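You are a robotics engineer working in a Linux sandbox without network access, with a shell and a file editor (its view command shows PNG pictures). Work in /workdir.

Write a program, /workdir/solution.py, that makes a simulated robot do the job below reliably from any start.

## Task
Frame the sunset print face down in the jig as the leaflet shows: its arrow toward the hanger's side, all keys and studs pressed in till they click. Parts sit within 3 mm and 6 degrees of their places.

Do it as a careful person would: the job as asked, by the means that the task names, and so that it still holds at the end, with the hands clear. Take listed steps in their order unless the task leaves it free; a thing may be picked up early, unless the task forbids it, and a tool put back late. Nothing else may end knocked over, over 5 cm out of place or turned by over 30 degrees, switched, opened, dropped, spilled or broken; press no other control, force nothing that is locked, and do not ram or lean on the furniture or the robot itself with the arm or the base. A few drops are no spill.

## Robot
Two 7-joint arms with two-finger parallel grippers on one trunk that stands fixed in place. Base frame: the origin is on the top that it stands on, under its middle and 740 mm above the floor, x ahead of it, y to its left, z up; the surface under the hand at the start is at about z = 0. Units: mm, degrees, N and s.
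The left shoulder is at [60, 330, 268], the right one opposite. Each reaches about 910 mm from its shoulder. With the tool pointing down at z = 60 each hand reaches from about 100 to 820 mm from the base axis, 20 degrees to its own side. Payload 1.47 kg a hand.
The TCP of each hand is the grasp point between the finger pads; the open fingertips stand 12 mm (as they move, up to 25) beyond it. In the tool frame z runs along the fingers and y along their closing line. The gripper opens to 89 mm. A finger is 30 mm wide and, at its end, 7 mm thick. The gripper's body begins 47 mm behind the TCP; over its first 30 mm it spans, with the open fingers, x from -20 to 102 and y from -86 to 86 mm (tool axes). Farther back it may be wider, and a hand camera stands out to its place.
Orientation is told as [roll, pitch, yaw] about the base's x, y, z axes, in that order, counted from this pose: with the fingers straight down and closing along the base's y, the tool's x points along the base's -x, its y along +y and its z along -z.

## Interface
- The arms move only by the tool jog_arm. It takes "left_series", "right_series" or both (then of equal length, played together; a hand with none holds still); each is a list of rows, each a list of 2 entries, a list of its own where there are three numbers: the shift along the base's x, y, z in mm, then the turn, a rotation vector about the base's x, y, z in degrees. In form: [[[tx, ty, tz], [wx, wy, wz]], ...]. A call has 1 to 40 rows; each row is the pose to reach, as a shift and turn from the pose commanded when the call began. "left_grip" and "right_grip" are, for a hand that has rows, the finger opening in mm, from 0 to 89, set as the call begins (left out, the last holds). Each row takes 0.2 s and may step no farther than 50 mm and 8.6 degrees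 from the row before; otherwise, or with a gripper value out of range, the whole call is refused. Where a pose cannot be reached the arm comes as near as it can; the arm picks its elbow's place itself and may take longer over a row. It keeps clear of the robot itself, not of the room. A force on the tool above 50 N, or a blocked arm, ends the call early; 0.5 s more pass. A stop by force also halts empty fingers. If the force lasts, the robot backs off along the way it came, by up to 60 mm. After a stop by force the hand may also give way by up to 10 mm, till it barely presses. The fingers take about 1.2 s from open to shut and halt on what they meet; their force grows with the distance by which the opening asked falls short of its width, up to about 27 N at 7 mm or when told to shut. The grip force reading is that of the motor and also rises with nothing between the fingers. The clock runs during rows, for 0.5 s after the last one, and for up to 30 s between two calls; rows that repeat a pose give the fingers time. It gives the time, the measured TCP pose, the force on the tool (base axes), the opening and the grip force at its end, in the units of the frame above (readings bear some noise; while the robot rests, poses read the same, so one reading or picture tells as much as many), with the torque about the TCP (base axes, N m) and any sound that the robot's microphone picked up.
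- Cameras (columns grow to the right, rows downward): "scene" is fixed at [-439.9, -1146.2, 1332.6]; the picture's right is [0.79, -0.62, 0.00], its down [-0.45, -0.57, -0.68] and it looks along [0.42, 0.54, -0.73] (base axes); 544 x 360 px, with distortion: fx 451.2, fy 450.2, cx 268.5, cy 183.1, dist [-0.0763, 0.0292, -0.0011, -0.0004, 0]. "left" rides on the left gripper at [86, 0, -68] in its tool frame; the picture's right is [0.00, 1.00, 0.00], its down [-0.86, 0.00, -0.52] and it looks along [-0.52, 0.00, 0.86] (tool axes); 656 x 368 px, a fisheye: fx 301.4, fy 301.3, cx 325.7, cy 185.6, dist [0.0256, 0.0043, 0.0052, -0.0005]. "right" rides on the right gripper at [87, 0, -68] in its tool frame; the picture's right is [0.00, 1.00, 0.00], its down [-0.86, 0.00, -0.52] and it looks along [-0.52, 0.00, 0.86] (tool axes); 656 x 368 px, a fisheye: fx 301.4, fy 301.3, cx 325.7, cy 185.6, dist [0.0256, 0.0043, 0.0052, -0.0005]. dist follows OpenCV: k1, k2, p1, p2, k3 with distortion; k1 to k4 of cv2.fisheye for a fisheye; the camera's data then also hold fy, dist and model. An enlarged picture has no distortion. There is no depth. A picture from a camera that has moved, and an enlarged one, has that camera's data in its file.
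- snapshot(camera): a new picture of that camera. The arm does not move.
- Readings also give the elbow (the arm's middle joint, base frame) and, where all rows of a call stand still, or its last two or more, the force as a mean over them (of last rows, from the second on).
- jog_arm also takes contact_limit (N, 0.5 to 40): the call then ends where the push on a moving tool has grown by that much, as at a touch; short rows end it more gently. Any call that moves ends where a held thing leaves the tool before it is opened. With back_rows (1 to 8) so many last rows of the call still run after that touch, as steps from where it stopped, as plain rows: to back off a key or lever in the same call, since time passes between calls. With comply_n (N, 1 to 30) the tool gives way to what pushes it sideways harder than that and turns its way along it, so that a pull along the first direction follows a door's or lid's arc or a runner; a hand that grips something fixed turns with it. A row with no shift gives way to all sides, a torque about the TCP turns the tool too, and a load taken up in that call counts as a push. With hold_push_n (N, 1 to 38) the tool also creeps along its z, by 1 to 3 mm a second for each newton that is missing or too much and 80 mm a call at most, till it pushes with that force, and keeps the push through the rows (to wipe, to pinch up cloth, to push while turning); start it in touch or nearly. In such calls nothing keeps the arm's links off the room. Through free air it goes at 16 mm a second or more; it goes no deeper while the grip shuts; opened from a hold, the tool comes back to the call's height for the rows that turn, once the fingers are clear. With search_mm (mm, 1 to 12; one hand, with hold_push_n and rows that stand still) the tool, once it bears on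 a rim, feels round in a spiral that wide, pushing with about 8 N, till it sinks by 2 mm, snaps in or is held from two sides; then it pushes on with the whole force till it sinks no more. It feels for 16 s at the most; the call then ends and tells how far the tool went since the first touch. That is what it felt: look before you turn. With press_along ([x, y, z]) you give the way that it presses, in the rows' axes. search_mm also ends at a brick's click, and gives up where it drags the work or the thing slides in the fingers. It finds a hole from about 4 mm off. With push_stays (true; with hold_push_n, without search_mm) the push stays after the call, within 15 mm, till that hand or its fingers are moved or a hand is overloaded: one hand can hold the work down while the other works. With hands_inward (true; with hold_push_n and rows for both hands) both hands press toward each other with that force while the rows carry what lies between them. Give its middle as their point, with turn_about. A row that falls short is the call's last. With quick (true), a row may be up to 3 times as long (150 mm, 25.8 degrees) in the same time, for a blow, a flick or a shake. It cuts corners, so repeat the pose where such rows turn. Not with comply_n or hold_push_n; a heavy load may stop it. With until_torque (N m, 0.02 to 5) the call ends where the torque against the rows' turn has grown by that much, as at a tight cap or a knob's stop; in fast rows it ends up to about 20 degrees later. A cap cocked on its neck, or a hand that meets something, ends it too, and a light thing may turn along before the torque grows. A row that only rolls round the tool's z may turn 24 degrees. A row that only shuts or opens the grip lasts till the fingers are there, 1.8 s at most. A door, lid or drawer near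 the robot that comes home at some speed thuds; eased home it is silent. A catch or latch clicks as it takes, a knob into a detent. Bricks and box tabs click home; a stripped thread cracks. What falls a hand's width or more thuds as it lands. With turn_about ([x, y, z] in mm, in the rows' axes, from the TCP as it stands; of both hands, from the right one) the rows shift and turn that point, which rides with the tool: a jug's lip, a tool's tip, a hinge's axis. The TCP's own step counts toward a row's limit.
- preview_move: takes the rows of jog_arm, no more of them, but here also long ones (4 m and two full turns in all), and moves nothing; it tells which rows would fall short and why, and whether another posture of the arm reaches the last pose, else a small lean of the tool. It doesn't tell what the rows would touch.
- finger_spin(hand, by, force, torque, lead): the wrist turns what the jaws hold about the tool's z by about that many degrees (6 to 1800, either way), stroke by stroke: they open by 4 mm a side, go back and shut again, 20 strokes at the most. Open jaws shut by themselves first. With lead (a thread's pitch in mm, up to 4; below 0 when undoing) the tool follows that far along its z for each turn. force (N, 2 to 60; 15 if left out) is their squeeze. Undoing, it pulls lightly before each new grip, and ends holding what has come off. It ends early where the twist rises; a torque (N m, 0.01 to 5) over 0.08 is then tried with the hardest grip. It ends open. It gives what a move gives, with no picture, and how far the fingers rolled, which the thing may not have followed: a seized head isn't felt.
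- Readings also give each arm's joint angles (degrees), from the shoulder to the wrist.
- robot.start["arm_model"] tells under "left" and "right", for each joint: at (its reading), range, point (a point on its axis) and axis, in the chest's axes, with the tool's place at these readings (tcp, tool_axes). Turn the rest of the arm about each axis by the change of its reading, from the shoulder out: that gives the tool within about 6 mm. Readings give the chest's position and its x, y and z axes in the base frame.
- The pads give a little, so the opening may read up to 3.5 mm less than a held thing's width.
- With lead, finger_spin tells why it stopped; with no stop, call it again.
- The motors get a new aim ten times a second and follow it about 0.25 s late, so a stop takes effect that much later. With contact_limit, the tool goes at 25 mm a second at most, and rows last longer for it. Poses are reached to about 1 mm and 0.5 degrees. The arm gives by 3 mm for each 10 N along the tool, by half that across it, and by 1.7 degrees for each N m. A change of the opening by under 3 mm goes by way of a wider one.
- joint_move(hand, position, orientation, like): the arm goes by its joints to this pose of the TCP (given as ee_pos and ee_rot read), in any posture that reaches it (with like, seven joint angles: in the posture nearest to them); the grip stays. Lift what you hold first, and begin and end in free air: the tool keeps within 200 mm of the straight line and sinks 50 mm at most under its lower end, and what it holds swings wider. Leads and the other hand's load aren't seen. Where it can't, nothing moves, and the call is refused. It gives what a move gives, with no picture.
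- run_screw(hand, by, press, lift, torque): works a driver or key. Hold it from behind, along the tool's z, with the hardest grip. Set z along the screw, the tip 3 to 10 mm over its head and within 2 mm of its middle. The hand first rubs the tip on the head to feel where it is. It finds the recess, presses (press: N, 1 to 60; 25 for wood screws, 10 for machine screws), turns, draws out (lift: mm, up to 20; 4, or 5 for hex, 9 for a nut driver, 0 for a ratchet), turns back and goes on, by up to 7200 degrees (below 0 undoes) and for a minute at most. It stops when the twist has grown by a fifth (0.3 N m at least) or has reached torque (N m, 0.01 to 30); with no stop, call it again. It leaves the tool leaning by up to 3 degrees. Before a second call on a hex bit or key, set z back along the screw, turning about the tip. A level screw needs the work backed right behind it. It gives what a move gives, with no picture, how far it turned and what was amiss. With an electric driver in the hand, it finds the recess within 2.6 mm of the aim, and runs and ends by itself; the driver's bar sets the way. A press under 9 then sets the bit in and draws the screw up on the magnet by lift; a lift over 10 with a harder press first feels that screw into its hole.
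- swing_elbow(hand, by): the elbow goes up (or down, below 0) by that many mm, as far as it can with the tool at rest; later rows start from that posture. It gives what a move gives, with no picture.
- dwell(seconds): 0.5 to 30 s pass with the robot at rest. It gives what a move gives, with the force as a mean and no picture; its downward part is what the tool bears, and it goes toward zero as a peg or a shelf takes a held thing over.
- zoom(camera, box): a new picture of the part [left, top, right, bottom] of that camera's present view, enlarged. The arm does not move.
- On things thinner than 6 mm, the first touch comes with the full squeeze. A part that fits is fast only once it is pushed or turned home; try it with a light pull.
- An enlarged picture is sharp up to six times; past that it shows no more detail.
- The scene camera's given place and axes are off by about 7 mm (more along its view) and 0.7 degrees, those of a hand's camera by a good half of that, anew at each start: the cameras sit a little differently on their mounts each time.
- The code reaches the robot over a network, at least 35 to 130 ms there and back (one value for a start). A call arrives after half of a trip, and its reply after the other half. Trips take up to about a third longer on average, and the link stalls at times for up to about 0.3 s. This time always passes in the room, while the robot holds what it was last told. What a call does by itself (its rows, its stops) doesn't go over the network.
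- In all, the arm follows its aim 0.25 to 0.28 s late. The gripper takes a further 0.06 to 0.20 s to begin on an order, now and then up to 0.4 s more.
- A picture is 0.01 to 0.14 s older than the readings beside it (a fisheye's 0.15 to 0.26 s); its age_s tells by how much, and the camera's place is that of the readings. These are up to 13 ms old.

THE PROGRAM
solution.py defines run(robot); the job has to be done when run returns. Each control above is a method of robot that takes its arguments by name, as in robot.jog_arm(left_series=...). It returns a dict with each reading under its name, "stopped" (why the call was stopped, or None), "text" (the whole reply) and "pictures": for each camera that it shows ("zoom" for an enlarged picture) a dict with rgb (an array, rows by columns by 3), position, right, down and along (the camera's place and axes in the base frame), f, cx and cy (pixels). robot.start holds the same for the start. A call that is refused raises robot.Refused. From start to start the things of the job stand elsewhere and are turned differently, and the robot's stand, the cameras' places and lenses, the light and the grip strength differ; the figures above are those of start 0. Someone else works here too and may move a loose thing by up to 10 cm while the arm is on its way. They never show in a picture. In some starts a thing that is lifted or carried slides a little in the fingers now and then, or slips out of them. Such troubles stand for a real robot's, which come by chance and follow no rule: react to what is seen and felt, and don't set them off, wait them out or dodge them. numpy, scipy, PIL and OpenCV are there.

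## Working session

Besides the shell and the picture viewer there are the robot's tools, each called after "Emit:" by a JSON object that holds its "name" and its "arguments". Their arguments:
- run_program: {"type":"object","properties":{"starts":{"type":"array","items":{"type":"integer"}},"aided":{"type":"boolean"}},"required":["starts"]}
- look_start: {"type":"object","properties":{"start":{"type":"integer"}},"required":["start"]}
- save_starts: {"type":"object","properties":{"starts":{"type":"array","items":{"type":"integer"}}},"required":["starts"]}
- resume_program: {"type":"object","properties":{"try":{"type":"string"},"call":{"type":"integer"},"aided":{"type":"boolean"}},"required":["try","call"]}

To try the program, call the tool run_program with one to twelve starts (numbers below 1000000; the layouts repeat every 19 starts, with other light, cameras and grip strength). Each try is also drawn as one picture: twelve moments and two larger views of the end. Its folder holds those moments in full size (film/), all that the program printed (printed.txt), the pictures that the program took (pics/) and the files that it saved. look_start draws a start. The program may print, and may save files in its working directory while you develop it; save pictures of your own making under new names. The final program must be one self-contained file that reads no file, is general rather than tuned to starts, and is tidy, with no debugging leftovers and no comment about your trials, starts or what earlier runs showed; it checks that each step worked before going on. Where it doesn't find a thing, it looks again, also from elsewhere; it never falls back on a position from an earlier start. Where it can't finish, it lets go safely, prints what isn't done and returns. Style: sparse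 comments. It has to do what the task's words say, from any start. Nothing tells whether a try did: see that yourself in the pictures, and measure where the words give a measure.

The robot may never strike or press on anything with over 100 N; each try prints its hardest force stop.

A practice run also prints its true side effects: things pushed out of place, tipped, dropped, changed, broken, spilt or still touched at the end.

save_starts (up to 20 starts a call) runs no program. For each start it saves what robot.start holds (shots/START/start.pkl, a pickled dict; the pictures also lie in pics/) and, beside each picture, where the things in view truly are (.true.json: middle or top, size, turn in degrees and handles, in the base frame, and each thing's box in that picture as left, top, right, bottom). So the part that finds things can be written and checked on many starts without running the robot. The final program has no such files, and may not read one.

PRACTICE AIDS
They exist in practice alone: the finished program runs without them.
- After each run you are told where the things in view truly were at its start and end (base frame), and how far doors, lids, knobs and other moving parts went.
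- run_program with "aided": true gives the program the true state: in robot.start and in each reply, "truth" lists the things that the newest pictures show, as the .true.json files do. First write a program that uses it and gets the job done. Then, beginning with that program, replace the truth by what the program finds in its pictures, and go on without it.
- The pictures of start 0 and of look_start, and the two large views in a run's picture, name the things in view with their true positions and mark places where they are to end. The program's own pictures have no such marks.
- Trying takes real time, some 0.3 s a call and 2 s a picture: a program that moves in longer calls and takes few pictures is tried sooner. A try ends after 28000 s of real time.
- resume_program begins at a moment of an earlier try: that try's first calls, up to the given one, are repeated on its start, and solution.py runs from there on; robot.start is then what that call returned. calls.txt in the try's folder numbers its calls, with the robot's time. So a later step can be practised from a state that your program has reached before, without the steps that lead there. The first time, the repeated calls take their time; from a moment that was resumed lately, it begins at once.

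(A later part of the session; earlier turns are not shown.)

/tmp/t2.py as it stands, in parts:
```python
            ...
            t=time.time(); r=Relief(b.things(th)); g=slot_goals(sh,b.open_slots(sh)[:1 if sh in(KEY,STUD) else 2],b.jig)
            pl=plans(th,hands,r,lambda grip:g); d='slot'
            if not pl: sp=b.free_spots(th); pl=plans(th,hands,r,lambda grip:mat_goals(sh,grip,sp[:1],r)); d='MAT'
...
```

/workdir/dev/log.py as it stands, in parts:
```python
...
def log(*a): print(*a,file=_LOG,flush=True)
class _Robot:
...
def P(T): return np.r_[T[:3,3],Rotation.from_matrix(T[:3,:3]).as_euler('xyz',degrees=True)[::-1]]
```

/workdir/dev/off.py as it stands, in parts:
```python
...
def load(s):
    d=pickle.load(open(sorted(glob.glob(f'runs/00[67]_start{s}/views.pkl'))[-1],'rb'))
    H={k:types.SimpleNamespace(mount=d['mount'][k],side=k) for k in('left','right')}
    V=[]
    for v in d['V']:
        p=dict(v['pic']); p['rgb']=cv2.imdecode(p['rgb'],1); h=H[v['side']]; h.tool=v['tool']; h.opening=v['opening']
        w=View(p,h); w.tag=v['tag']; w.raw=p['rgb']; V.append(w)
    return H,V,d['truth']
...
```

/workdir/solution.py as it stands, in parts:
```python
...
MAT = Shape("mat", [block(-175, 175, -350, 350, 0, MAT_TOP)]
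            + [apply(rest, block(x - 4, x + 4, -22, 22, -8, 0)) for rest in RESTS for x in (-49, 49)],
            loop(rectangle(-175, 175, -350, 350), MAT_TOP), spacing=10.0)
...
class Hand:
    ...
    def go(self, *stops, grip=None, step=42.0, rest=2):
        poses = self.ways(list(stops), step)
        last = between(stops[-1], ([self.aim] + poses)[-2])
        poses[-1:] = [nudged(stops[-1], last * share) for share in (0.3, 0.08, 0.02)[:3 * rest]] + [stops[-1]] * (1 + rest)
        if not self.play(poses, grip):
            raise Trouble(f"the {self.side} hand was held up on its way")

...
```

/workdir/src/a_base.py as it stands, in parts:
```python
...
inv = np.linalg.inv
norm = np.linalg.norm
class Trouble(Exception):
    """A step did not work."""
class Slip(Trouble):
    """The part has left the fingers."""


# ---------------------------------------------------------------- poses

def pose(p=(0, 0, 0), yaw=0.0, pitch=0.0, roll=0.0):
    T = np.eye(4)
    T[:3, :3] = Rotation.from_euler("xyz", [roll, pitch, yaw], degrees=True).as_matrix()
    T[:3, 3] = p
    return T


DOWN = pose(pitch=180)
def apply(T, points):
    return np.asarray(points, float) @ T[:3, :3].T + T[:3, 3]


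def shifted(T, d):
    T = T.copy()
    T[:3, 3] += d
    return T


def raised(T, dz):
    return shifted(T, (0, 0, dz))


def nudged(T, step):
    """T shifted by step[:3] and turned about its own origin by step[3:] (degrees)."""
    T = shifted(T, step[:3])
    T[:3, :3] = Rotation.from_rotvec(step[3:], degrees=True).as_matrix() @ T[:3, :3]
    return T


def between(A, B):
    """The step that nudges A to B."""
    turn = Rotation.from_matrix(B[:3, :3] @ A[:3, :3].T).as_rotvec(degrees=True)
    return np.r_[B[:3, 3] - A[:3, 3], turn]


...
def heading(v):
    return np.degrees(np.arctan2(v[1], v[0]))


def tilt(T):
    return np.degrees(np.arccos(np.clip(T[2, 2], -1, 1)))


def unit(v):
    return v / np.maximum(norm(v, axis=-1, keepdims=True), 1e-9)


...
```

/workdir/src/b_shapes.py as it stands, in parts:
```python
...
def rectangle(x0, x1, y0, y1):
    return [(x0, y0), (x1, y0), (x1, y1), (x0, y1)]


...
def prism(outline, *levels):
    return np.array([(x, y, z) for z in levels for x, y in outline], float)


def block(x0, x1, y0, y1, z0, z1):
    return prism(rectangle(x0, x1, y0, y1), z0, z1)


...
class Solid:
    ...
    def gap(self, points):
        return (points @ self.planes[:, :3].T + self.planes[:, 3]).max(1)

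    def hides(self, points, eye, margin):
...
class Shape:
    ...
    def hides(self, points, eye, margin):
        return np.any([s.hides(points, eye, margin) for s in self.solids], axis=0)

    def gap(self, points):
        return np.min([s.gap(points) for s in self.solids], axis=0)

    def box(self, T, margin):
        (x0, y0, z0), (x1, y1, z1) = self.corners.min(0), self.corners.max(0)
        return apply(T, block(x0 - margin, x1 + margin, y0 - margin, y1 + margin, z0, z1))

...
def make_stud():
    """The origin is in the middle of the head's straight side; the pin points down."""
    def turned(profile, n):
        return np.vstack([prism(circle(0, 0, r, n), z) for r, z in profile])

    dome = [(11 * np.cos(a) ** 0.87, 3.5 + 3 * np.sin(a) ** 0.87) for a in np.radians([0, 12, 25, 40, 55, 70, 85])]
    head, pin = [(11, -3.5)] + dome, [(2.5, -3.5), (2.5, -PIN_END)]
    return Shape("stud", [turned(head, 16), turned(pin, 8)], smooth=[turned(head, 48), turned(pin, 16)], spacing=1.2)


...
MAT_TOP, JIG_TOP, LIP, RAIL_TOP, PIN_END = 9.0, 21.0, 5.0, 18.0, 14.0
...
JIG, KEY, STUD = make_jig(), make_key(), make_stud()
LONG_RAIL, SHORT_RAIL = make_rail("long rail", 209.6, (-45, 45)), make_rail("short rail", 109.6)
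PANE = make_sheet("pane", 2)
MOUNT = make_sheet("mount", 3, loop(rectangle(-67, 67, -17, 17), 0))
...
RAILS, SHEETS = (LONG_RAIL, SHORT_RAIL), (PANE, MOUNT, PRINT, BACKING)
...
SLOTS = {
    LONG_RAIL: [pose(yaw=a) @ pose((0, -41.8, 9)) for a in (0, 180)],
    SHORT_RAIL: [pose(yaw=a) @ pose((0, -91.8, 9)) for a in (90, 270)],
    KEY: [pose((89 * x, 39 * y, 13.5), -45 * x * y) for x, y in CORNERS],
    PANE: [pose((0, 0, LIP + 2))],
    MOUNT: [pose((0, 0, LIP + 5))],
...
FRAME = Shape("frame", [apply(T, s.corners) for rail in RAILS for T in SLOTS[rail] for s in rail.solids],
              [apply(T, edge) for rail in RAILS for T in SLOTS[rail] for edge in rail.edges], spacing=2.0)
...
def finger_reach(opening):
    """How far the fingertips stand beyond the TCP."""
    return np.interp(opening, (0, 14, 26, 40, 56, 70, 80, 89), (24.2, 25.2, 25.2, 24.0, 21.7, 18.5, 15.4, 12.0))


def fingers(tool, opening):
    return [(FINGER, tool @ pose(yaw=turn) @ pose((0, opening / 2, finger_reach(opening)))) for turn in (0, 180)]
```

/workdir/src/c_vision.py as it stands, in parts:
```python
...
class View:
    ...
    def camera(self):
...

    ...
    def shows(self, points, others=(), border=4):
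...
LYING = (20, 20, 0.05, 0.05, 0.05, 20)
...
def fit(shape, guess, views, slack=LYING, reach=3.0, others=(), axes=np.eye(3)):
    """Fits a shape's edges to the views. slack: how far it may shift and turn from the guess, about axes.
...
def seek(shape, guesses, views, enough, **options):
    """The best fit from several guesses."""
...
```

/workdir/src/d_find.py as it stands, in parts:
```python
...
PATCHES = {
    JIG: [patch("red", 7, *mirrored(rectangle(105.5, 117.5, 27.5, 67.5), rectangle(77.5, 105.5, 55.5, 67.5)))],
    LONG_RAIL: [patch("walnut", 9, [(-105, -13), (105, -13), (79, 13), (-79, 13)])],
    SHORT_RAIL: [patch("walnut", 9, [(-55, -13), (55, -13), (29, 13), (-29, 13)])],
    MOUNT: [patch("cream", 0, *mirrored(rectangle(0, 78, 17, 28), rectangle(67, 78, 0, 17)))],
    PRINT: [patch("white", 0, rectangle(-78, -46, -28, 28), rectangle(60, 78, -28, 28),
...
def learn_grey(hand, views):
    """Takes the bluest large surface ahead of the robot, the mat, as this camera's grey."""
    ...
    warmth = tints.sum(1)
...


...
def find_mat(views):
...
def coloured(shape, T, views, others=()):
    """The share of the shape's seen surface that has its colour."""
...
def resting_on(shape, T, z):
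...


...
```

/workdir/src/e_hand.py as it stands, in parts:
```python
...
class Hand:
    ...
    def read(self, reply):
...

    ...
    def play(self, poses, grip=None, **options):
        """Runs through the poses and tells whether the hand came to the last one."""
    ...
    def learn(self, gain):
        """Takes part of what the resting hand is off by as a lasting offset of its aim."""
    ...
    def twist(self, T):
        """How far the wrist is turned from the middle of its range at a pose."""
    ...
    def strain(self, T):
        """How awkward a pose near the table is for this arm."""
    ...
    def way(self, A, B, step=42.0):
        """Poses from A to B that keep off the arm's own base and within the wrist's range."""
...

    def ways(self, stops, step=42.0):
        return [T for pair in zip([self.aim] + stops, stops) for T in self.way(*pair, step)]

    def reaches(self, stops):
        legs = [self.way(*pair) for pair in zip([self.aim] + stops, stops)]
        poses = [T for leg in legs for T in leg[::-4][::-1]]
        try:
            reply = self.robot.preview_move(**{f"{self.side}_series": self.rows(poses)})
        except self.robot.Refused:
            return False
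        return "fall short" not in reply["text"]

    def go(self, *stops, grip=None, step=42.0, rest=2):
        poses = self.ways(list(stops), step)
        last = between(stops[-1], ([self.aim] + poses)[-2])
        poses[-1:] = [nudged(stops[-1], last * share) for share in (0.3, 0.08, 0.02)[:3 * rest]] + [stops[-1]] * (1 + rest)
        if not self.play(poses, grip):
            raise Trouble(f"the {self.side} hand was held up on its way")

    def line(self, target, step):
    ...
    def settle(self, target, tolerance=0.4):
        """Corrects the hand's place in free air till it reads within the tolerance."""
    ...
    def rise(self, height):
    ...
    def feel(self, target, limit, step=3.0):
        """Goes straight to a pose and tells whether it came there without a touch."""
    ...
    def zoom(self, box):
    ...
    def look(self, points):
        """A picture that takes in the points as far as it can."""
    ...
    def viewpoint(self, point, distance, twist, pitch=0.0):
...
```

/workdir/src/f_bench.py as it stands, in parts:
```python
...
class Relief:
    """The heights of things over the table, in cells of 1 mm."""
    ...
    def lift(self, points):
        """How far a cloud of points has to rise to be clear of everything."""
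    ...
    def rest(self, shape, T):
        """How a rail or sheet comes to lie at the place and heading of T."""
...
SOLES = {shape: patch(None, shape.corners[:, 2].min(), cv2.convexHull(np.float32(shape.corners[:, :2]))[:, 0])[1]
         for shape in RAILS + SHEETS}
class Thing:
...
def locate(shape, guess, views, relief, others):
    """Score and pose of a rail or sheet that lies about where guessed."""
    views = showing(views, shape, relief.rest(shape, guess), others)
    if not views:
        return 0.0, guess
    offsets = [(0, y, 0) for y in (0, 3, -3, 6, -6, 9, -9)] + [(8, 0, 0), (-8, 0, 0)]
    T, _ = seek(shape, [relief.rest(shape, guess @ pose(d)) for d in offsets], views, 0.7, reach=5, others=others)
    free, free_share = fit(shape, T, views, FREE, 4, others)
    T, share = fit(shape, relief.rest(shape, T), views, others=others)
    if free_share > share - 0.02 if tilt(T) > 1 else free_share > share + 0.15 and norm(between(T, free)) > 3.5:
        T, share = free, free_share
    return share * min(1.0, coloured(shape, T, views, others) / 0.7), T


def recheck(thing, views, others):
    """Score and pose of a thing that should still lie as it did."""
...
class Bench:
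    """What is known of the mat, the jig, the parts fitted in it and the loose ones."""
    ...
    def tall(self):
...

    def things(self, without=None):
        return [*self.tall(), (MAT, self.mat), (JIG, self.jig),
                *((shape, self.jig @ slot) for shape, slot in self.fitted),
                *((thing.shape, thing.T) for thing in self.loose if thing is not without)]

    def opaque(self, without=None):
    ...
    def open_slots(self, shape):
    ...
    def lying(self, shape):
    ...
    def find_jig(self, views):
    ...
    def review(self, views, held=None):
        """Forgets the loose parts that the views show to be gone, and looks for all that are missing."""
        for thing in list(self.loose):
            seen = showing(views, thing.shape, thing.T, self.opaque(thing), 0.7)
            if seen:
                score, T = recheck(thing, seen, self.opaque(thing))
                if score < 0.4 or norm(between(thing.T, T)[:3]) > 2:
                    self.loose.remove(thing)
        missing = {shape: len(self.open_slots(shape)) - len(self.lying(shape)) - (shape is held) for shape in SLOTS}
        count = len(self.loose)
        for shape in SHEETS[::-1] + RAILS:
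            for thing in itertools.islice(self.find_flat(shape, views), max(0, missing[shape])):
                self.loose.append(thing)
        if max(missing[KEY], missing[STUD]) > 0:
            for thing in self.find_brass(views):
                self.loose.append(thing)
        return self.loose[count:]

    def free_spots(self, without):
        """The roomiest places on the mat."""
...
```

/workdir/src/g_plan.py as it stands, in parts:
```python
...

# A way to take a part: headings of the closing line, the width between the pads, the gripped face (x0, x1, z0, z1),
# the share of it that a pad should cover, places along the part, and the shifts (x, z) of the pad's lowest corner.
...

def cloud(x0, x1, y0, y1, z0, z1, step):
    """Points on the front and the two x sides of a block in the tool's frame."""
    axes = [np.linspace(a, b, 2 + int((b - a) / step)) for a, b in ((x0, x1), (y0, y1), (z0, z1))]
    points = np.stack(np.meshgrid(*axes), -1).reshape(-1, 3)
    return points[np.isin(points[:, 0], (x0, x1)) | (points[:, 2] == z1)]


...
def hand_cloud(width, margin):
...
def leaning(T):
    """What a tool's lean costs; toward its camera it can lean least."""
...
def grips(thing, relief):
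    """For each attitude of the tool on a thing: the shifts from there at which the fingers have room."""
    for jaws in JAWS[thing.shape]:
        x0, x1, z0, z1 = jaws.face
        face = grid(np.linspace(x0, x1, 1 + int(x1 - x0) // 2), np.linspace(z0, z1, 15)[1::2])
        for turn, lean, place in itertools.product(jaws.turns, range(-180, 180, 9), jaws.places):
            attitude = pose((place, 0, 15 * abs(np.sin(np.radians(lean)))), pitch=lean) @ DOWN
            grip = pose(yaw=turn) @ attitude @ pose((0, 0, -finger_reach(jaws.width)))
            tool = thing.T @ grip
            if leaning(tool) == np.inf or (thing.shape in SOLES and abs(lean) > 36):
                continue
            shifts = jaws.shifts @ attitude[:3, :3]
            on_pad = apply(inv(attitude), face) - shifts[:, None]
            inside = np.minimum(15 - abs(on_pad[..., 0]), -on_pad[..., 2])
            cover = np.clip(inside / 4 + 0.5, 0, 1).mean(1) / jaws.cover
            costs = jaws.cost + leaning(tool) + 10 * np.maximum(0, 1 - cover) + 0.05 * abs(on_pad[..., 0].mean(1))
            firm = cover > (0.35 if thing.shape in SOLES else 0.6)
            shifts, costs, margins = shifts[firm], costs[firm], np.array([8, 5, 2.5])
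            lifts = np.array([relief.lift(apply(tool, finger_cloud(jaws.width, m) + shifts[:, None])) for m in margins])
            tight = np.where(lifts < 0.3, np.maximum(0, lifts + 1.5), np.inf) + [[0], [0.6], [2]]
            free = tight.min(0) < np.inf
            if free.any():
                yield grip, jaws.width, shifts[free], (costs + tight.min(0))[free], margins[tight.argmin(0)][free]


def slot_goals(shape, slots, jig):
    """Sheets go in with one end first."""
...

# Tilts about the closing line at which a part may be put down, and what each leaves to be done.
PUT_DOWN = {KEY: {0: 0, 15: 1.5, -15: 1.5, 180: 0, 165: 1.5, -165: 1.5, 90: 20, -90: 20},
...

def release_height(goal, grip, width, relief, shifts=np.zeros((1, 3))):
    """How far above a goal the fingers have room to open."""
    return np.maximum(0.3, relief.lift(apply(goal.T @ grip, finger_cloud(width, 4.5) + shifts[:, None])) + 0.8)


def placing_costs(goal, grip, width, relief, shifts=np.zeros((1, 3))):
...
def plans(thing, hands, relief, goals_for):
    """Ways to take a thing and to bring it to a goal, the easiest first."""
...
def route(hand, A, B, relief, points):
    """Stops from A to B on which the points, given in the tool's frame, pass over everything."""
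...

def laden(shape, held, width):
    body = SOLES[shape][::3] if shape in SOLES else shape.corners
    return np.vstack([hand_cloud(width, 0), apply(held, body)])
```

```bash
cd /workdir && python3 - <<'EOF'
p='/workdir/src/f_bench.py'; s=open(p).read()
s=s.replace('''    if free_share > share - 0.02 if tilt(T) > 1 else free_share > share + 0.15 and norm(between(T, free)) > 3.5:
''','''    if free_share > share + (-0.02 if tilt(T) > 1 else 0.15 if share < 0.55 else 1):
''')
open(p,'w').write(s)
p='/workdir/src/g_plan.py'; s=open(p).read()
a=s.index("# A way to take"); b=s.index("def cloud(")
s=s[:a]+'''# A way to take a part: frames whose y is the closing line, the width between the pads, points of the gripped face,
# the share of them that a pad should cover, places along the part, and shifts of the pad's lowest corner from there.
Jaws = namedtuple("Jaws", "frames width face cover places shifts cost")
# Where a part may be let go, from how far above at most, and the slot that this is for.
Goal = namedtuple("Goal", "T fall cost slot")
Plan = namedtuple("Plan", "cost hand grip width margin goal")


def grid(xs, zs):
    return np.array([(x, 0, z) for x in xs for z in zs], float)


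def face(xs, z0, z1):
    return grid(xs, np.linspace(z0, z1, 15)[1::2])


def turned(*angles):
    return [pose(yaw=angle) for angle in angles]


ACROSS = turned(0, 180)
ANYWHERE, OVER_LIP = grid(np.arange(-15, 16, 1.5), np.arange(-24, 7, 1.2)), grid([0], range(-1, 6))
JAWS = {
    LONG_RAIL: [Jaws(ACROSS, 26, face(range(-75, 76, 2), -4, 9), 0.14, (0, 18, -18, 36, -36), OVER_LIP, 0)],
    SHORT_RAIL: [Jaws(ACROSS, 26, face(range(-28, 29, 2), -4, 9), 0.37, (0, 9, -9, 22, -22), OVER_LIP, 0)],
    KEY: [Jaws(turned(90, 270), 22, face(range(-6, 7, 2), -6.4, 6.4), 0.5, (0,), ANYWHERE, 0),
          Jaws(ACROSS, 12.6, face((-11, 11), -6.4, 6.4), 0.5, (0,), ANYWHERE, 2.5),
          Jaws([pose(roll=90) @ T for T in ACROSS], 13, face(range(-10, 11, 2), -5, 5), 0.5, (0,), ANYWHERE, 0)],
    STUD: [Jaws(turned(*range(0, 360, 30)), 21.6, face((0,), -3.5, 3.5), 0.78, (0,), ANYWHERE, 0)],
    **{sheet: [Jaws(ACROSS, 56.4, face(range(-78, 79, 2), sheet.corners[:, 2].min(), 0), 0.19, (0, 20, -20, 40, -40),
                    grid([0], np.arange(-10, 0, 0.25)), 0)] for sheet in SHEETS},
}


'''+s[b:]
s=s.replace('''        x0, x1, z0, z1 = jaws.face
        face = grid(np.linspace(x0, x1, 1 + int(x1 - x0) // 2), np.linspace(z0, z1, 15)[1::2])
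        for turn, lean, place in itertools.product(jaws.turns,''','''        for frame, lean, place in itertools.product(jaws.frames,''')
s=s.replace("grip = pose(yaw=turn) @ attitude","grip = frame @ attitude").replace("apply(inv(attitude), face)","apply(inv(attitude), jaws.face)")
s=s.replace("0.05 * abs(on_pad","0.07 * abs(on_pad")
a=s.index("# Tilts about the closing"); b=s.index("def release_height")
s=s[:a]+'''# Attitudes in which a part may be put down on the mat, each with a cost for what it leaves to be done.
PUT_DOWN = {
    KEY: [(pose(pitch=pitch, roll=roll + flip), cost) for flip in (0, 180)
          for pitch, roll, cost in ((0, 0, 0), (15, 0, 2), (-15, 0, 2), (0, 15, 2), (0, -15, 2), (0, 90, 20))],
    STUD: [(pose(pitch=pitch) @ pose(yaw=turn), cost) for turn in range(0, 360, 30) for pitch, cost in ((35, 1), (51, 0), (90, 20))],
}


def mat_goals(shape, grip, spots, relief):
    goals = []
    for attitude, cost in PUT_DOWN.get(shape, [(pose(), 0)]):
        if abs((attitude @ grip)[2, 1]) < 0.15 and leaning(attitude @ grip) < np.inf:
            for (rank, spot), yaw in itertools.product(enumerate(spots), range(0, 360, 45)):
                T = pose(spot, yaw) @ resting_on(shape, attitude, MAT_TOP)
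                if relief.lift(apply(T, SOLES[shape] * (1.05, 1.2, 1) if shape in SOLES else shape.corners)) < 1:
                    goals.append(Goal(T, 9, 9 + cost + rank, None))
    return goals


'''+s[b:]
open(p,'w').write(s)
p='/workdir/src/b_shapes.py'; s=open(p).read()
s=s.replace("def turned(profile, n)","def lathed(profile, n)").replace("turned(head","lathed(head").replace("turned(pin","lathed(pin")
open(p,'w').write(s)
EOF
cat > src/h_job.py <<'EOF'
# ---------------------------------------------------------------- the job

def sits_in(thing, slot):
    """Whether a part is so nearly in its slot that a fingertip can do the rest."""
    T = inv(slot) @ thing.T
    aside, above, turn = norm(T[:2, 3]), T[2, 3], abs(heading(T[:3, 0]))
    if thing.shape in RAILS:
        return aside < 2.5 and abs(above) < 5 and turn < 2
    if thing.shape in (KEY, PANE, MOUNT):
        turn = min(turn, 180 - turn)
    if thing.shape in SHEETS:
        return aside < 6 and above < 16 and turn < 4
    return aside < 3 and above < 9 and abs(T[2, 2]) > 0.9 and (turn < 12 or thing.shape is STUD)


def hover_height(shape):
    return 26 if shape in RAILS else 16 if shape in SHEETS else 22


class Job:
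    def __init__(self, robot):
        self.robot = robot
        self.hand, self.idle = Hand(robot, "left"), Hand(robot, "right")
        self.bench = self.jammed = None
        self.load = self.held = self.width = self.first_sight = None
        self.surveys = 0

    # ------------------------------------------------------------ getting about

    def room_taken(self, opening=0):
        if self.load:
            return laden(self.load.shape, self.held, self.width)
        return hand_cloud(20, 5 * np.ceil(max(opening, self.hand.opening, 20) / 10) - 10)

    def route_to(self, T, opening=0):
        return route(self.hand, self.hand.aim, T, Relief(self.bench.things() if self.bench else []), self.room_taken(opening))

    def travel(self, T, **options):
        self.hand.go(*self.route_to(T, options.get("grip", 0)), step=30 if self.load else 42, **options)

    def park(self):
        self.travel(pose((230, 580 * self.hand.sign, 280), 180 + 30 * self.hand.sign) @ DOWN, rest=0)

    def use(self, hand):
        if hand is not self.hand:
            self.park()
            self.hand, self.idle = hand, self.hand

    # ------------------------------------------------------------ looking

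    def overview(self):
        """Pictures of the whole table from both hands, from other places each time."""
        if self.surveys == 6:
            raise Lost("it was not found on the table")
        dx, dy, turn = ((0, 0, 0), (-25, 60, 12), (20, -60, -12))[self.surveys % 3]
        self.surveys += 1
        views = []
        for hand in (self.hand, self.idle):
            self.use(hand)
            for x, z, pitch in ((430, 360, 7), (290, 340, 0)):
                self.travel(pose((x + dx, (200 + dy) * hand.sign, z), 180 + turn * hand.sign, pitch) @ DOWN, grip=89)
                views += [hand.zoom(box) for box in ((110, 0, 346, 236), (306, 0, 542, 236))]
            if not self.bench:
                learn_grey(hand, views[-4:])
        return views

    def calibrate(self):
        hand, jig, views = self.hand, self.bench.jig, []
        corner = min(apply(jig, prism(rectangle(-92, 92, -45, 45), 45)), key=lambda p: norm(p - hand.shoulder - (200, 0, 0)))
        stands = [pose(jig[:3, 3] + (-40, y * hand.sign, 210), 180) for y in (150, -150)]
        stands += [pose(corner, heading(corner - hand.shoulder) + 180 + twist) for twist in (-88, 88)]
        for T in stands:
            self.travel(T @ DOWN)
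            views.append(hand.look(JIG.box(jig, 8)))
        mount, jig, share = calibrate(hand, jig, views)
        if share < 0.6:
            raise Trouble("the jig does not look the same from all sides")
        hand.mount, self.bench.jig = mount, jig

    def prepare(self):
        for hand in (self.hand, self.idle):
            hand.go(pose((420, 330 * hand.sign, 340), 180) @ DOWN, rest=0)
        self.use(self.idle)
        while True:
            try:
                views = self.overview()
                self.bench = Bench(views)
                for hand in (self.hand, self.idle):
                    self.use(hand)
                    self.calibrate()
                self.bench.mat = find_mat(views)
                return self.bench.review(views)
            except Trouble:
                self.hand.rise(40)

    def survey(self):
        views = self.overview()
        self.bench.find_jig(views)
        self.bench.loose = []
        self.bench.review(views)

    def watch(self, points, distance):
        """Two views of the points from different sides."""
        middle, views = points.mean(0), []
        if not self.load and norm(middle - self.hand.shoulder) > max(560, norm(middle - self.idle.shoulder)):
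            self.use(self.idle)
        hand, relief = self.hand, Relief(self.bench.things())
        stands = [hand.viewpoint(middle, distance, twist * np.sign(hand.wrist + 0.01), pitch)
                  for pitch in (0, -18, 18) for twist in (55, -55, 25, -25, 95, -95, 0, 140, -140)]
        for T in stands:
            eye = apply(T, hand.mount[:3, 3])
            if (len(views) < 2 and all(unit(eye - middle) @ unit(view.camera[:3, 3] - middle) < 0.95 for view in views)
                    and not any(shape.hides(apply(inv(at), [middle]), apply(inv(at), eye), 0) for shape, at in self.bench.tall())
                    and hand.strain(T) < np.inf and relief.lift(apply(T, self.room_taken(89))) < -10
                    and hand.reaches(self.route_to(T, 89))):
                self.travel(T, grip=0 if self.load else 89)
                views.append(hand.look(points))
                views[-1].blockers += [(self.load.shape, hand.tool @ self.held)] if self.load else []
        if not views:
            raise Trouble("there is no place to look from")
        return views

    def look_round(self, point):
        bench = self.bench
        views = self.watch(point * (1, 1, 0) + block(-135, 135, -135, 135, 10, 20), 290)
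        seen = [view for view in views if view.shows(apply(bench.jig, PATCHES[JIG][0][1])).mean() > 0.2]
        if seen and coloured(JIG, bench.jig, seen, bench.opaque()[4:]) < 0.6:
            bench.find_jig(self.watch(JIG.box(bench.jig, 100), 340))
        bench.review(views, self.load and self.load.shape)

    def inspect(self, thing):
        """Finds out from close by how a thing lies."""
        thing.failures += 1
        views = self.watch(thing.shape.box(thing.T, 22), 170 + thing.shape.radius * 0.8)
        self.bench.loose.remove(thing)
        found = [other for other in self.bench.review(views) if norm(other.place - thing.place) < 25]
        for other in found:
            other.sure = True
        if not found:
            raise Trouble(f"the {thing.shape.name} is not where it was")

    # ------------------------------------------------------------ taking

    def goals_for(self, thing, slots, relief, spot_count):
        in_jig, spots = slot_goals(thing.shape, slots, self.bench.jig), self.bench.free_spots(thing)[:spot_count]
        return lambda grip: in_jig + mat_goals(thing.shape, grip, spots, relief)

    def approach(self, tool):
        """Poses over a grip: to look from, and to come down from between the fingers."""
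        out = unit((0, 0, 1) - tool[:3, 1] * tool[2, 1])
        return shifted(tool, out * 20 + (0, 0, 25)), shifted(tool, out * 20)

    def choose_plan(self, thing, slots):
        relief, everything = Relief(self.bench.things(thing)), Relief(self.bench.things())
        for spot_count, limit in ((0, 10), (1, np.inf), (3, np.inf)):
            found = plans(thing, [self.hand, self.idle], relief, self.goals_for(thing, slots, relief, spot_count))
            found, refused = [plan for plan in found if plan.cost < limit], []
            for _ in range(12):
                found = [plan for plan in found if not any(
                    plan.hand is hand and norm(between(T, end @ plan.grip) / (2, 2, 2, 1, 1, 3)) < 8
                    for hand, T in refused[-1:] for end in (thing.T, plan.goal.T))]
                if not found:
                    break
                plan = min(found, key=lambda plan: plan.cost + 4 * bool(refused and plan.hand is not self.hand))
                self.use(plan.hand)
                hand, take, put = plan.hand, thing.T @ plan.grip, plan.goal.T @ plan.grip
                there = route(hand, hand.aim, self.approach(take)[0], everything, self.room_taken(plan.width + 16)) + [take]
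                on = route(hand, take, raised(put, 22), relief, laden(thing.shape, inv(plan.grip), plan.width))
                if not hand.reaches(there):
                    refused.append((hand, take))
                elif not hand.reaches(there + on):
                    refused.append((hand, put))
                else:
                    return plan
        return None

    def in_fingers(self, view, guesses, enough):
        """Fits the load, which can only slide and turn between the pads."""
        tool = self.hand.tool
        T, share = seek(self.load.shape, [tool @ guess for guess in guesses], [view], enough,
                        slack=(5, 1, 5, 0.5, 8, 0.5), reach=2, axes=tool[:3, :3])
        return inv(tool) @ T, share

    def pick(self, thing, slots):
        thing.failures += 1
        if thing.shape is STUD and abs(thing.T[2, 2]) < 0.99:
            thing.T = thing.T @ pose(yaw=heading(thing.T[2]))
        plan = self.choose_plan(thing, slots)
        if not plan:
            return
        hand, shape, others = plan.hand, thing.shape, self.bench.opaque(thing)
        self.travel(self.approach(thing.T @ plan.grip)[0], grip=plan.width + 2 * plan.margin)
        score, T = recheck(thing, [hand.look(shape.box(thing.T, 10))], others)
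        if score < 0.4:
            thing.sure = False
            raise Trouble(f"the {shape.name} is not as it was")
        thing.T, take = T, T @ plan.grip

        hand.play(hand.line(self.approach(take)[1], 10))
        if not hand.feel(take, 4) and norm(between(hand.tool, take)[:3]) > 2.5:
            thing.sure = False
            raise Trouble("a finger met something")
        hand.settle(take, 0.5)
        hand.grip(0)
        hand.play([hand.aim] * 2)
        if abs(hand.opening - plan.width) > 3.5:
            thing.sure = False
            hand.grip(plan.width + 2 * plan.margin)
            raise Trouble(f"the fingers did not close on the {shape.name}")

        view = hand.look(shape.box(T, 10))
        score, T = recheck(thing, [view], others)
        self.bench.loose.remove(thing)
        self.load, self.width, self.jammed = Thing(shape, T), plan.width, None
        self.held = squared(inv(hand.tool) @ (T if score > 0.4 else thing.T), inv(plan.grip))
        self.first_sight = self.held, *self.in_fingers(view, [self.held], 0)
        hand.rise(20)

    # ------------------------------------------------------------ placing

    def check_load(self, view):
        """Follows the load if it has slid since it was taken."""
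        held, seen, share = self.first_sight
        turn = 4 if self.load.shape in SOLES else 14
        steps = [(0, 0, 0), (0, 3, 0), (0, 0, 1), (0, 0, -1), (4, 0, 0), (-4, 0, 0), (0, 6, 0), (0, 3, 2), (0, 3, -2)]
        now, now_share = self.in_fingers(view, [nudged(seen, np.array([x, 0, z, 0, a * turn, 0])) for x, z, a in steps], 0.8 * share)
        if now_share < 0.45 * share:
            raise Trouble(f"the {self.load.shape.name} has moved in the fingers")
        slide = between(seen, now)
        slide[:3] *= norm(slide[:3]) > 0.8
        slide[3:] *= norm(slide[3:]) > turn / 5
        self.held = nudged(held, slide)

    def let_go(self, T, sure):
        self.hand.grip(self.width + 9)
        self.bench.loose.append(Thing(self.load.shape, T, sure))
        self.load = None
        self.hand.play([self.hand.aim] * (1 if sure else 5))
        self.hand.rise(25)

    def deliver(self, stage):
        hand, shape, relief = self.hand, self.load.shape, Relief(self.bench.things())
        slots = self.bench.open_slots(shape) if shape is stage and self.load.failures < 2 else []
        self.load.failures += 1
        grip = inv(self.held)
        options = []
        for goal in self.goals_for(self.load, slots, relief, 3)(grip):
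            tool = raised(goal.T, goal.fall) @ grip
            cost = placing_costs(goal._replace(fall=goal.fall + 1), grip, self.width, relief)[0] + hand.strain(tool)
            if cost < np.inf and relief.lift(apply(tool, hand_cloud(self.width, 4.5))) < 1.5:
                options.append((cost + abs(hand.twist(tool) - hand.wrist) / 200 + 20 * (goal.slot is None), goal))
        for _, goal in sorted(options, key=lambda option: option[0])[:30]:
            up = release_height(goal, grip, self.width, relief)[0]
            hover = raised(goal.T @ grip, hover_height(shape))
            if hand.reaches(self.route_to(hover) + [raised(goal.T @ grip, up)]):
                self.travel(hover)
                return self.put_down(goal, relief) if goal.slot is None else self.insert(goal)
        self.lower_load()

    def lower_load(self):
        """Puts the load down right where it is."""
        lowest = apply(self.hand.aim, self.room_taken())[:, 2].min()
        self.hand.feel(raised(self.hand.aim, -lowest), 4, 5)
        self.let_go(self.hand.tool @ self.held, False)

    def put_down(self, goal, relief):
        grip = inv(self.held)
        self.hand.feel(raised(goal.T @ grip, release_height(goal, grip, self.width, relief)[0]), 3, 2)
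        self.let_go(goal.T, False)

    def insert(self, goal):
        hand, shape, bench = self.hand, self.load.shape, self.bench
        view = hand.look(shape.box(raised(goal.T, hover_height(shape) / 2), 32))
        self.check_load(view)
        view.blockers.append((shape, hand.tool @ self.held))
        model, own = (JIG, (JIG,)) if shape in RAILS else (FRAME, RAILS)
        jig, share = fit(model, bench.jig, [view], (*LYING[:5], 1), others=[o for o in bench.opaque() if o[0] not in own])
        if share < 0.3:
            raise Trouble("the jig is not where it was")
        up = release_height(goal, inv(self.held), self.width, Relief(bench.things()))[0]
        entry = jig @ inv(bench.jig) @ goal.T
        if model is JIG or norm(between(goal.T, entry)) > 2:
            bench.jig = jig
        try:
            (self.lay_in if shape in SOLES else self.plug_in)(entry, up)
        except Slip:
            pass
        self.let_go(jig @ goal.slot, True)

    def lay_in(self, entry, up):
        """Lowers a rail or a sheet's end a little aside of its place, and slides it home."""
        hand, shape = self.hand, self.load.shape
        x, y = entry[:3, :2].T * (1, 1, 0)
        if shape is LONG_RAIL:
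            start, lead, home, height, retries = 1.5 * y, 1.5 * y, 0 * y, 9, (x, -x, 2 * x, -2 * x)
        elif shape is SHORT_RAIL:
            start, lead, home, height, retries = -3 * y, 0 * y, 0 * y, 9, (y, 2 * y)
        else:
            x *= -np.sign(entry[2, 0])
            start, lead, home, height, retries = -2 * x, -2 * x, x, 5, (0.8 * y, -0.8 * y, 1.6 * y, -1.6 * y)
        tool = entry @ inv(self.held)
        hand.play([shifted(raised(tool, hover_height(shape)), start)] * 2)
        hand.feel(shifted(raised(tool, height), start), 3)
        if shape is SHORT_RAIL:
            hand.feel(raised(tool, height), 5, 1)
        for aside in (0, *retries):
            hand.settle(shifted(raised(tool, height), lead + aside), 0.35)
            hand.feel(shifted(raised(tool, up), lead + aside), 2 if shape in SHEETS else 3, 1)
            if hand.tool[2, 3] < tool[2, 3] + up + (1.5 if shape in SHEETS else 3):
                return hand.feel(shifted(hand.aim, home - lead), 3, 1)
        raise Trouble(f"the {shape.name} does not go in")

    def plug_in(self, entry, up):
        """Starts a key or stud in its hole."""
        hand, tool = self.hand, entry @ inv(self.held)
        for search in (2.5, 4):
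            hand.settle(raised(tool, 13), 0.35)
            hand.clicked = False
            hand.feel(raised(tool, up), 5, 1)
            if hand.tool[2, 3] > tool[2, 3] + 9:
                hand.play([hand.aim] * 4, hold_push_n=8, search_mm=search)
            if hand.tool[2, 3] < tool[2, 3] + 9:
                return
            hand.rise(12)
        raise Trouble(f"the {self.load.shape.name} does not go in")

    def secure(self, thing, slot):
        """Feels whether a part lies all the way down, rubs it in if not, and presses keys and studs till they click."""
        hand, shape, bench = self.hand, thing.shape, self.bench
        self.jammed, place = slot, bench.jig @ slot
        opening = 36 if shape is MOUNT else 0
        relief = Relief(bench.things(thing))
        tops = [place @ pose((0, 0, shape.corners[:, 2].max() + finger_reach(opening)), turn) @ DOWN
                for turn in range(0, 360, 180 if shape in SOLES else 30)]
        top = min(tops, key=lambda T: abs(hand.twist(T) - hand.wrist) / 30 + hand.strain(T)
                  + 100 * (relief.lift(apply(T, hand_cloud(opening, 0))) > 1))
        self.travel(raised(top, 14), grip=opening)

        def press(force, depth, step):
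            hand.feel(raised(top, -depth), force, step)
            return hand.tool[2, 3] - top[2, 3]

        hand.settle(raised(top, 14), 0.8)
        for radius in (0, 1.2, 2.5, 4):
            if radius:
                turns = np.arange(1, 25) * np.pi / 6
                ring = [nudged(hand.aim, radius * np.array([np.cos(a), np.sin(a), 0, 0, 0, 0.7 * np.sin(1.5 * a)])) for a in turns]
                hand.play(ring + [hand.aim], hold_push_n=5)
                hand.rise(12)
                hand.learn(1.0)
            proud = press(2, 4, 1)
            for force in (5, 10, 20) if shape in (KEY, STUD) else ():
                if -1.3 < proud < 9 and (proud > 1.3 or not hand.clicked):
                    proud = press(force, 16, 1)
            if proud < 1.3:
                break
        hand.rise(45)
        if abs(proud) > 1.3:
            thing.sure = False
            raise Trouble(f"the {shape.name} is not seated")
        if shape in RAILS:
            score, thing.T = recheck(Thing(shape, place), [hand.look(shape.box(place, 15))], bench.opaque(thing))
            if score < 0.35 or not sits_in(thing, place):
                thing.sure = False
                raise Trouble(f"the {shape.name} is out of place")
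        bench.loose.remove(thing)
        bench.fitted.append((shape, slot))

    # ------------------------------------------------------------ the order of work

    def step(self, shape):
        bench, slots = self.bench, self.bench.open_slots(shape)
        if self.load:
            return self.deliver(shape)
        for thing, slot in itertools.product(bench.lying(shape), slots):
            if slot is not self.jammed and sits_in(thing, bench.jig @ slot):
                return self.secure(thing, slot)
        if not bench.lying(shape):
            return self.survey()

        def on_jig(thing):
            return (abs(apply(inv(bench.jig), thing.place)[:2]) < (125, 75)).all()

        thing = min(bench.lying(shape) + [other for other in bench.loose if on_jig(other)],
                    key=lambda t: (t.failures, not on_jig(t), not t.sure, norm(t.place - bench.jig[:3, 3])))
        near = [other for other in bench.loose if other.failures < thing.failures - 1
                and thing.shape.gap(apply(inv(thing.T) @ other.T, other.shape.corners)).min() < 25]
        thing = near[0] if near else thing
        if not thing.sure:
            return self.inspect(thing)
        self.jammed = None
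        self.pick(thing, slots[:2] if thing.shape is shape else [])

    def recover(self):
        hand = self.hand
        point = apply(hand.tool, (0, 0, 25))
        try:
            hand.rise(35)
            if self.load and hand.opening < self.width - 4:
                self.load = None
            self.look_round(point)
        except Slip:
            self.load = None
        except Trouble:
            hand.rise(35)

    def assemble(self):
        self.prepare()
        for shape in SLOTS:
            for _ in range(25 + 10 * len(SLOTS[shape])):
                try:
                    self.step(shape)
                except (Trouble, self.robot.Refused) as trouble:
                    print(f"Looking again: {trouble}.")
                    self.recover()
                if not self.bench.open_slots(shape):
                    break
            else:
                raise Lost("it would not go into its place")

    def withdraw(self):
        for action in (lambda: self.load and self.lower_load(), lambda: self.hand.rise(30), self.park):
            try:
                action()
            except (Trouble, self.robot.Refused) as trouble:
                print(f"While withdrawing: {trouble}.")


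def run(robot):
    job = Job(robot)
    try:
        job.assemble()
        print("The print is framed.")
    except (Lost, Trouble, robot.Refused) as reason:
        left = [shape.name for shape in SLOTS for _ in (job.bench.open_slots(shape) if job.bench else SLOTS[shape])]
        print(f"Not done: {', '.join(left)}. Stopped at the first of these, as {reason}.")
    job.withdraw()
EOF
python3 - <<'EOF'
p='/workdir/src/a_base.py'; s=open(p).read()
s=s.replace('''    """The part has left the fingers."""
''','''    """The part has left the fingers."""


class Lost(Exception):
    """The job cannot be finished."""
''')
open(p,'w').write(s)
p='/workdir/src/g_plan.py'; s=open(p).read()
s=s.replace('''def laden(''','''def squared(held, planned):
    """A measured pose in the hand, with the gripped faces flat on the pads as planned."""
    return nudged(planned, between(planned, held) * (1, 1, 1, 0, 1, 0))


def laden(''')
open(p,'w').write(s)
EOF
grep -h GRIPPED runs/01[234]*/log.txt | awk '{print $2}' | tr '\n' ' ' | cut -c1-50; grep -h GRIPPED runs/01[234]*/log.txt | grep -E "GRIPPED (26|25|56)" | sed 's/.*\] [0-9.]* //' | head -40 | tr -s ' ' | paste - - 
```

```text
26.0 25.7 25.9 25.8 26.1 25.9 25.9 26.2 26.0 25.9 
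[ -0.08 0.25 24.71 -179.97 0.08 -179.86]	[ -0.68 0.21 24.38 -179.99 0.17 179.93]
[ -0.16 0.17 25.11 0.12 0.1 179.99]	[ -0.07 0.1 25.32 -179.92 -0.12 179.98]
[ -0.21 0.09 24.44 -179.96 0.12 179.96]	[ -0.14 0.01 25.09 0. -0.01 179.9 ]
[ -0.67 0.06 23.79 -0.09 -0.09 179.92]	[ -0.23 0.31 24.33 179.98 0.13 179.85]
[ 0.07 0.28 24.8 -179.94 0.04 -179.97]	[ 0.26 0.18 24.72 0.11 -0.04 179.78]
[ -0.09 0.27 25.2 -0.03 0.09 179.71]	[ -0.44 0.09 24.59 180. -0.03 -179.95]
[ -0.11 0.07 23.97 -179.96 -0.06 -179.97]	[ -0.16 -0.06 24.51 0.03 -0.1 -179.81]
[ 0.29 0.02 24.84 -179.89 -0.02 -179.92]	[ 0.06 0. 24.94 -180. 0.17 179.98]
[ 0.21 -0.05 24.83 -0.1 0.11 179.89]	[ -0.55 -0.04 24.34 -0.08 0.11 -179.8 ]
[ 0.14 0.36 16.5 0. 0.1 180. ]	[ 0.33 0.34 16.27 0.21 0.08 -180. ]
[ 0.58 0.24 24.75 -179.86 -0.12 179.99]	[ -0.48 0.25 24.54 179.92 -0.12 -179.92]
[ 0.53 0.48 24.43 -0.35 0.1 179.99]	[ 0.19 0.03 25.03 179.92 -0.12 179.99]
[ 0.26 0.02 24.73 -179.87 -0.13 179.98]	[ 0.37 -0.03 23.94 0.15 -0.09 179.89]
[ 0.27 -0.05 24.34 -0.01 0.12 180. ]	[ -0.57 0.47 15.8 0.02 -0.02 179.9 ]
[ 0.09 0.25 15.27 -0.03 -0.22 -180. ]	[ 1.4 -0.05 15.48 0.1 -15.12 179.87]
[ -0.81 -0.07 14.68 -179.86 0.09 -179.8 ]	
```

```bash
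cd /workdir && python3 - <<'EOF'
p='/workdir/src/g_plan.py'; s=open(p).read()
s=s.replace('''    return nudged(planned, between(planned, held) * (1, 1, 1, 0, 1, 0))
''','''    limits = np.array([9, 0.4, 9, 0, 20, 0])
    return nudged(planned, np.clip(between(planned, held), -limits, limits))
''')
open(p,'w').write(s)
p='/workdir/src/e_hand.py'; s=open(p).read()
s=s.replace('''    def ways(self, stops, step=42.0):
        return [T for pair in zip([self.aim] + stops, stops) for T in self.way(*pair, step)]
''','''    def legs(self, stops, step=42.0):
        return [self.way(*pair, step) for pair in zip([self.aim, *stops], stops)]
''').replace('''        legs = [self.way(*pair) for pair in zip([self.aim] + stops, stops)]
        poses = [T for leg in legs for T in leg[::-4][::-1]]
''','''        poses = [T for leg in self.legs(stops) for T in leg[::-4][::-1]]
''').replace('''        poses = self.ways(list(stops), step)
''','''        poses = [T for leg in self.legs(stops, step) for T in leg + leg[-1:]][:-1]
''')
open(p,'w').write(s)
p='/workdir/src/f_bench.py'; s=open(p).read()
s=s.replace('''    def things(self, without=None):
        return [*self.tall(), (MAT, self.mat), (JIG, self.jig),
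                *((shape, self.jig @ slot) for shape, slot in self.fitted),
                *((thing.shape, thing.T) for thing in self.loose if thing is not without)]
''','''    def parts(self, without=None):
        return ([(shape, self.jig @ slot) for shape, slot in self.fitted]
                + [(thing.shape, thing.T) for thing in self.loose if thing is not without])

    def things(self, without=None):
        return [*self.tall(), (MAT, self.mat), (JIG, self.jig), *self.parts(without)]
''')
open(p,'w').write(s)
p='/workdir/src/h_job.py'; s=open(p).read()
s=s.replace('''        if seen and coloured(JIG, bench.jig, seen, bench.opaque()[4:]) < 0.6:
            bench.find_jig(self.watch(JIG.box(bench.jig, 100), 340))
''','''        if seen:
            jig, share = fit(JIG, bench.jig, seen, reach=6, others=bench.parts())
            if share < 0.35:
                bench.find_jig(self.watch(JIG.box(bench.jig, 100), 340))
            elif norm(between(bench.jig, jig)) > 1.5:
                bench.jig = jig
''')
open(p,'w').write(s)
EOF
cat > dev/trace.py <<'EOF'

def _d(x):
    if isinstance(x,Thing): return f"<{x.shape.name} {P(x.T).round(1)} s{int(x.sure)} f{x.failures}>"
    if isinstance(x,Shape): return x.name
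    if isinstance(x,Plan): return f"Plan(c{x.cost:.1f} {x.hand.side} w{x.width} m{x.margin} tip{apply(x.grip,(0,0,finger_reach(x.width))).round(1)} {_d(x.goal)} put{P(x.goal.T@x.grip@DOWN).round()})"
    if isinstance(x,Goal): return f"Goal({P(x.T).round(1)} {'mat' if x.slot is None else 'slot'})"
    if isinstance(x,View): return f"v{x.n}"
    if isinstance(x,np.ndarray): return str(P(x).round(2)) if x.shape==(4,4) else str(x.round(1)) if x.size<7 else '.'
    if isinstance(x,(list,tuple)): return '['+' '.join(map(_d,x))+']' if len(x)<18 and not any(isinstance(y,tuple) for y in x) else '.'
    if isinstance(x,(float,np.floating)): return f"{x:.2f}"
    return str(x) if isinstance(x,(int,bool,str)) else ''
def _trace(owner,name,before=True,after=False,nargs=9):
    f=owner[name] if isinstance(owner,dict) else getattr(owner,name)
    def g(*a,**k):
        if before: log(' '.join((name.upper()+' '+' '.join(map(_d,a[:nargs]))).split()))
        try: r=f(*a,**k)
        except Exception as e:
            if not getattr(e,'logged',0): log('!!',name,type(e).__name__,e); e.logged=1
            raise
        if after: log(' '.join((f" ={name} "+('' if before else ' '.join(map(_d,a[:nargs])))+' -> '+_d(r)).split()))
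        return r
    if isinstance(owner,dict): owner[name]=g
    else: setattr(owner,name,g)
for _n in 'survey look_round inspect pick put_down insert secure recover lower_load'.split(): _trace(Job,_n,nargs=2)
_trace(Job,'step',False); _trace(Job,'calibrate',False)
_trace(Job,'choose_plan',False,True,0); _trace(Job,'in_fingers',False,True,2); _trace(Bench,'review',False,True,2)
_trace(globals(),'recheck',False,True,2); _trace(globals(),'calibrate',False,True,0)
_fit=fit
def fit(shape,guess,*a,**k):
    r=_fit(shape,guess,*a,**k)
    if shape in(JIG,FRAME) and 'others' in k: log('=fit',shape.name,_d(a[0]),between(guess,r[0]).round(2),_d(r[1]))
    return r
_run=run
def run(robot):
    r=_Robot(robot); t=_time.process_time(); _run(r); log('END',r.t,'cpu',round(_time.process_time()-t))
EOF
cat > dev/build.sh <<'EOF'
#!/bin/bash
cd /workdir
if [ "$1" = final ]; then cat src/*.py > solution.py; else cat src/*.py dev/log.py dev/trace.py "$@" > solution.py; fi
python3 -c "import runpy; runpy.run_path('/workdir/solution.py')" && wc -l solution.py; rm -f log.txt
EOF
chmod +x dev/build.sh; dev/build.sh; python3 -m pyflakes solution.py 2>&1 | head; export OMP_NUM_THREADS=1; sed -i 's/pl=plans(th,hands,r,lambda grip:g); d=/pl=[p for p in plans(th,hands,r,lambda grip:g) if p.cost<10]; d=/' /tmp/t2.py; python3 /tmp/t2.py 8 9 > /tmp/o1 2>&1 & python3 /tmp/t2.py 11 4 > /tmp/o2 2>&1; wait; cat /tmp/o1 /tmp/o2 | sed 's/array//g; s/  */ /g; s/\. / /g; s/\.\]/]/g'
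```

```text
1714 solution.py
python3.13: No module named pyflakes
8
 long rail [151 20 12 -87 0 19] MAT 111 c17.7 r w 26 m 8.0 tip [-18 0 3.6] pick [ 9 -17 20] place [ 66 -18] up [0.3] 3 82 0.7s
 key [ 221 -322 6 63 0 0] slot 14 c5.6 l w 22 m 8.0 tip [ 0 0 -0] pick [49 -0 0] place [63 0] up [5.3] 3 86 1.3s
 key [ 170 -242 13 67 -38 3] MAT 59 c18.0 l w 12.6 m 8.0 tip [ 0 0 -0.8] pick [148 2 -3] place [ 1 -21] up [0.3] 3 79 1.8s
 stud [ 282 -37 15 176 0 -180] MAT 229 c42.5 l w 21.6 m 8.0 tip [-0 -6 -8.2] pick [-37 63 -0] place [104 -27] up [2.7] 3 79 2.9s
 total 23
9
 key [ 257 -299 8 127 -2 -84] MAT 412 c26.8 l w 22 m 5.0 tip [0 0 5.9] pick [-70 -12 2] place [-25 57] up [0.3] 3 79 1.5s
 print [165 315 20 -90 -0 0] slot 2 c7.5 r w 56.4 m 8.0 tip [40 0 -4.9] pick [10 18 0] place [41 10] up [0.3] 3 89 0.2s
 total 18
11
 key [ 165 -204 11 -4 -46 85] MAT 141 c33.6 l w 13 m 8.0 tip [-1.5 0.2 0 ] pick [-106 -28 -4] place [16 18] up [0.3] 3 78 1.1s
 stud [ 476 -213 15 179 -0 -180] MAT 242 c42.7 l w 21.6 m 8.0 tip [-0 -6 -8.2] pick [-40 63 0] place [104 -27] up [2.7] 3 79 2.8s
 total 21
4
 key [ 162 -125 8 93 -2 -90] MAT 430 c21.3 r w 22 m 8.0 tip [-0 -9 -6.4] pick [-67 63 -4] place [-20 -12] up [0.3] 4 78 1.8s
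 total 18
```

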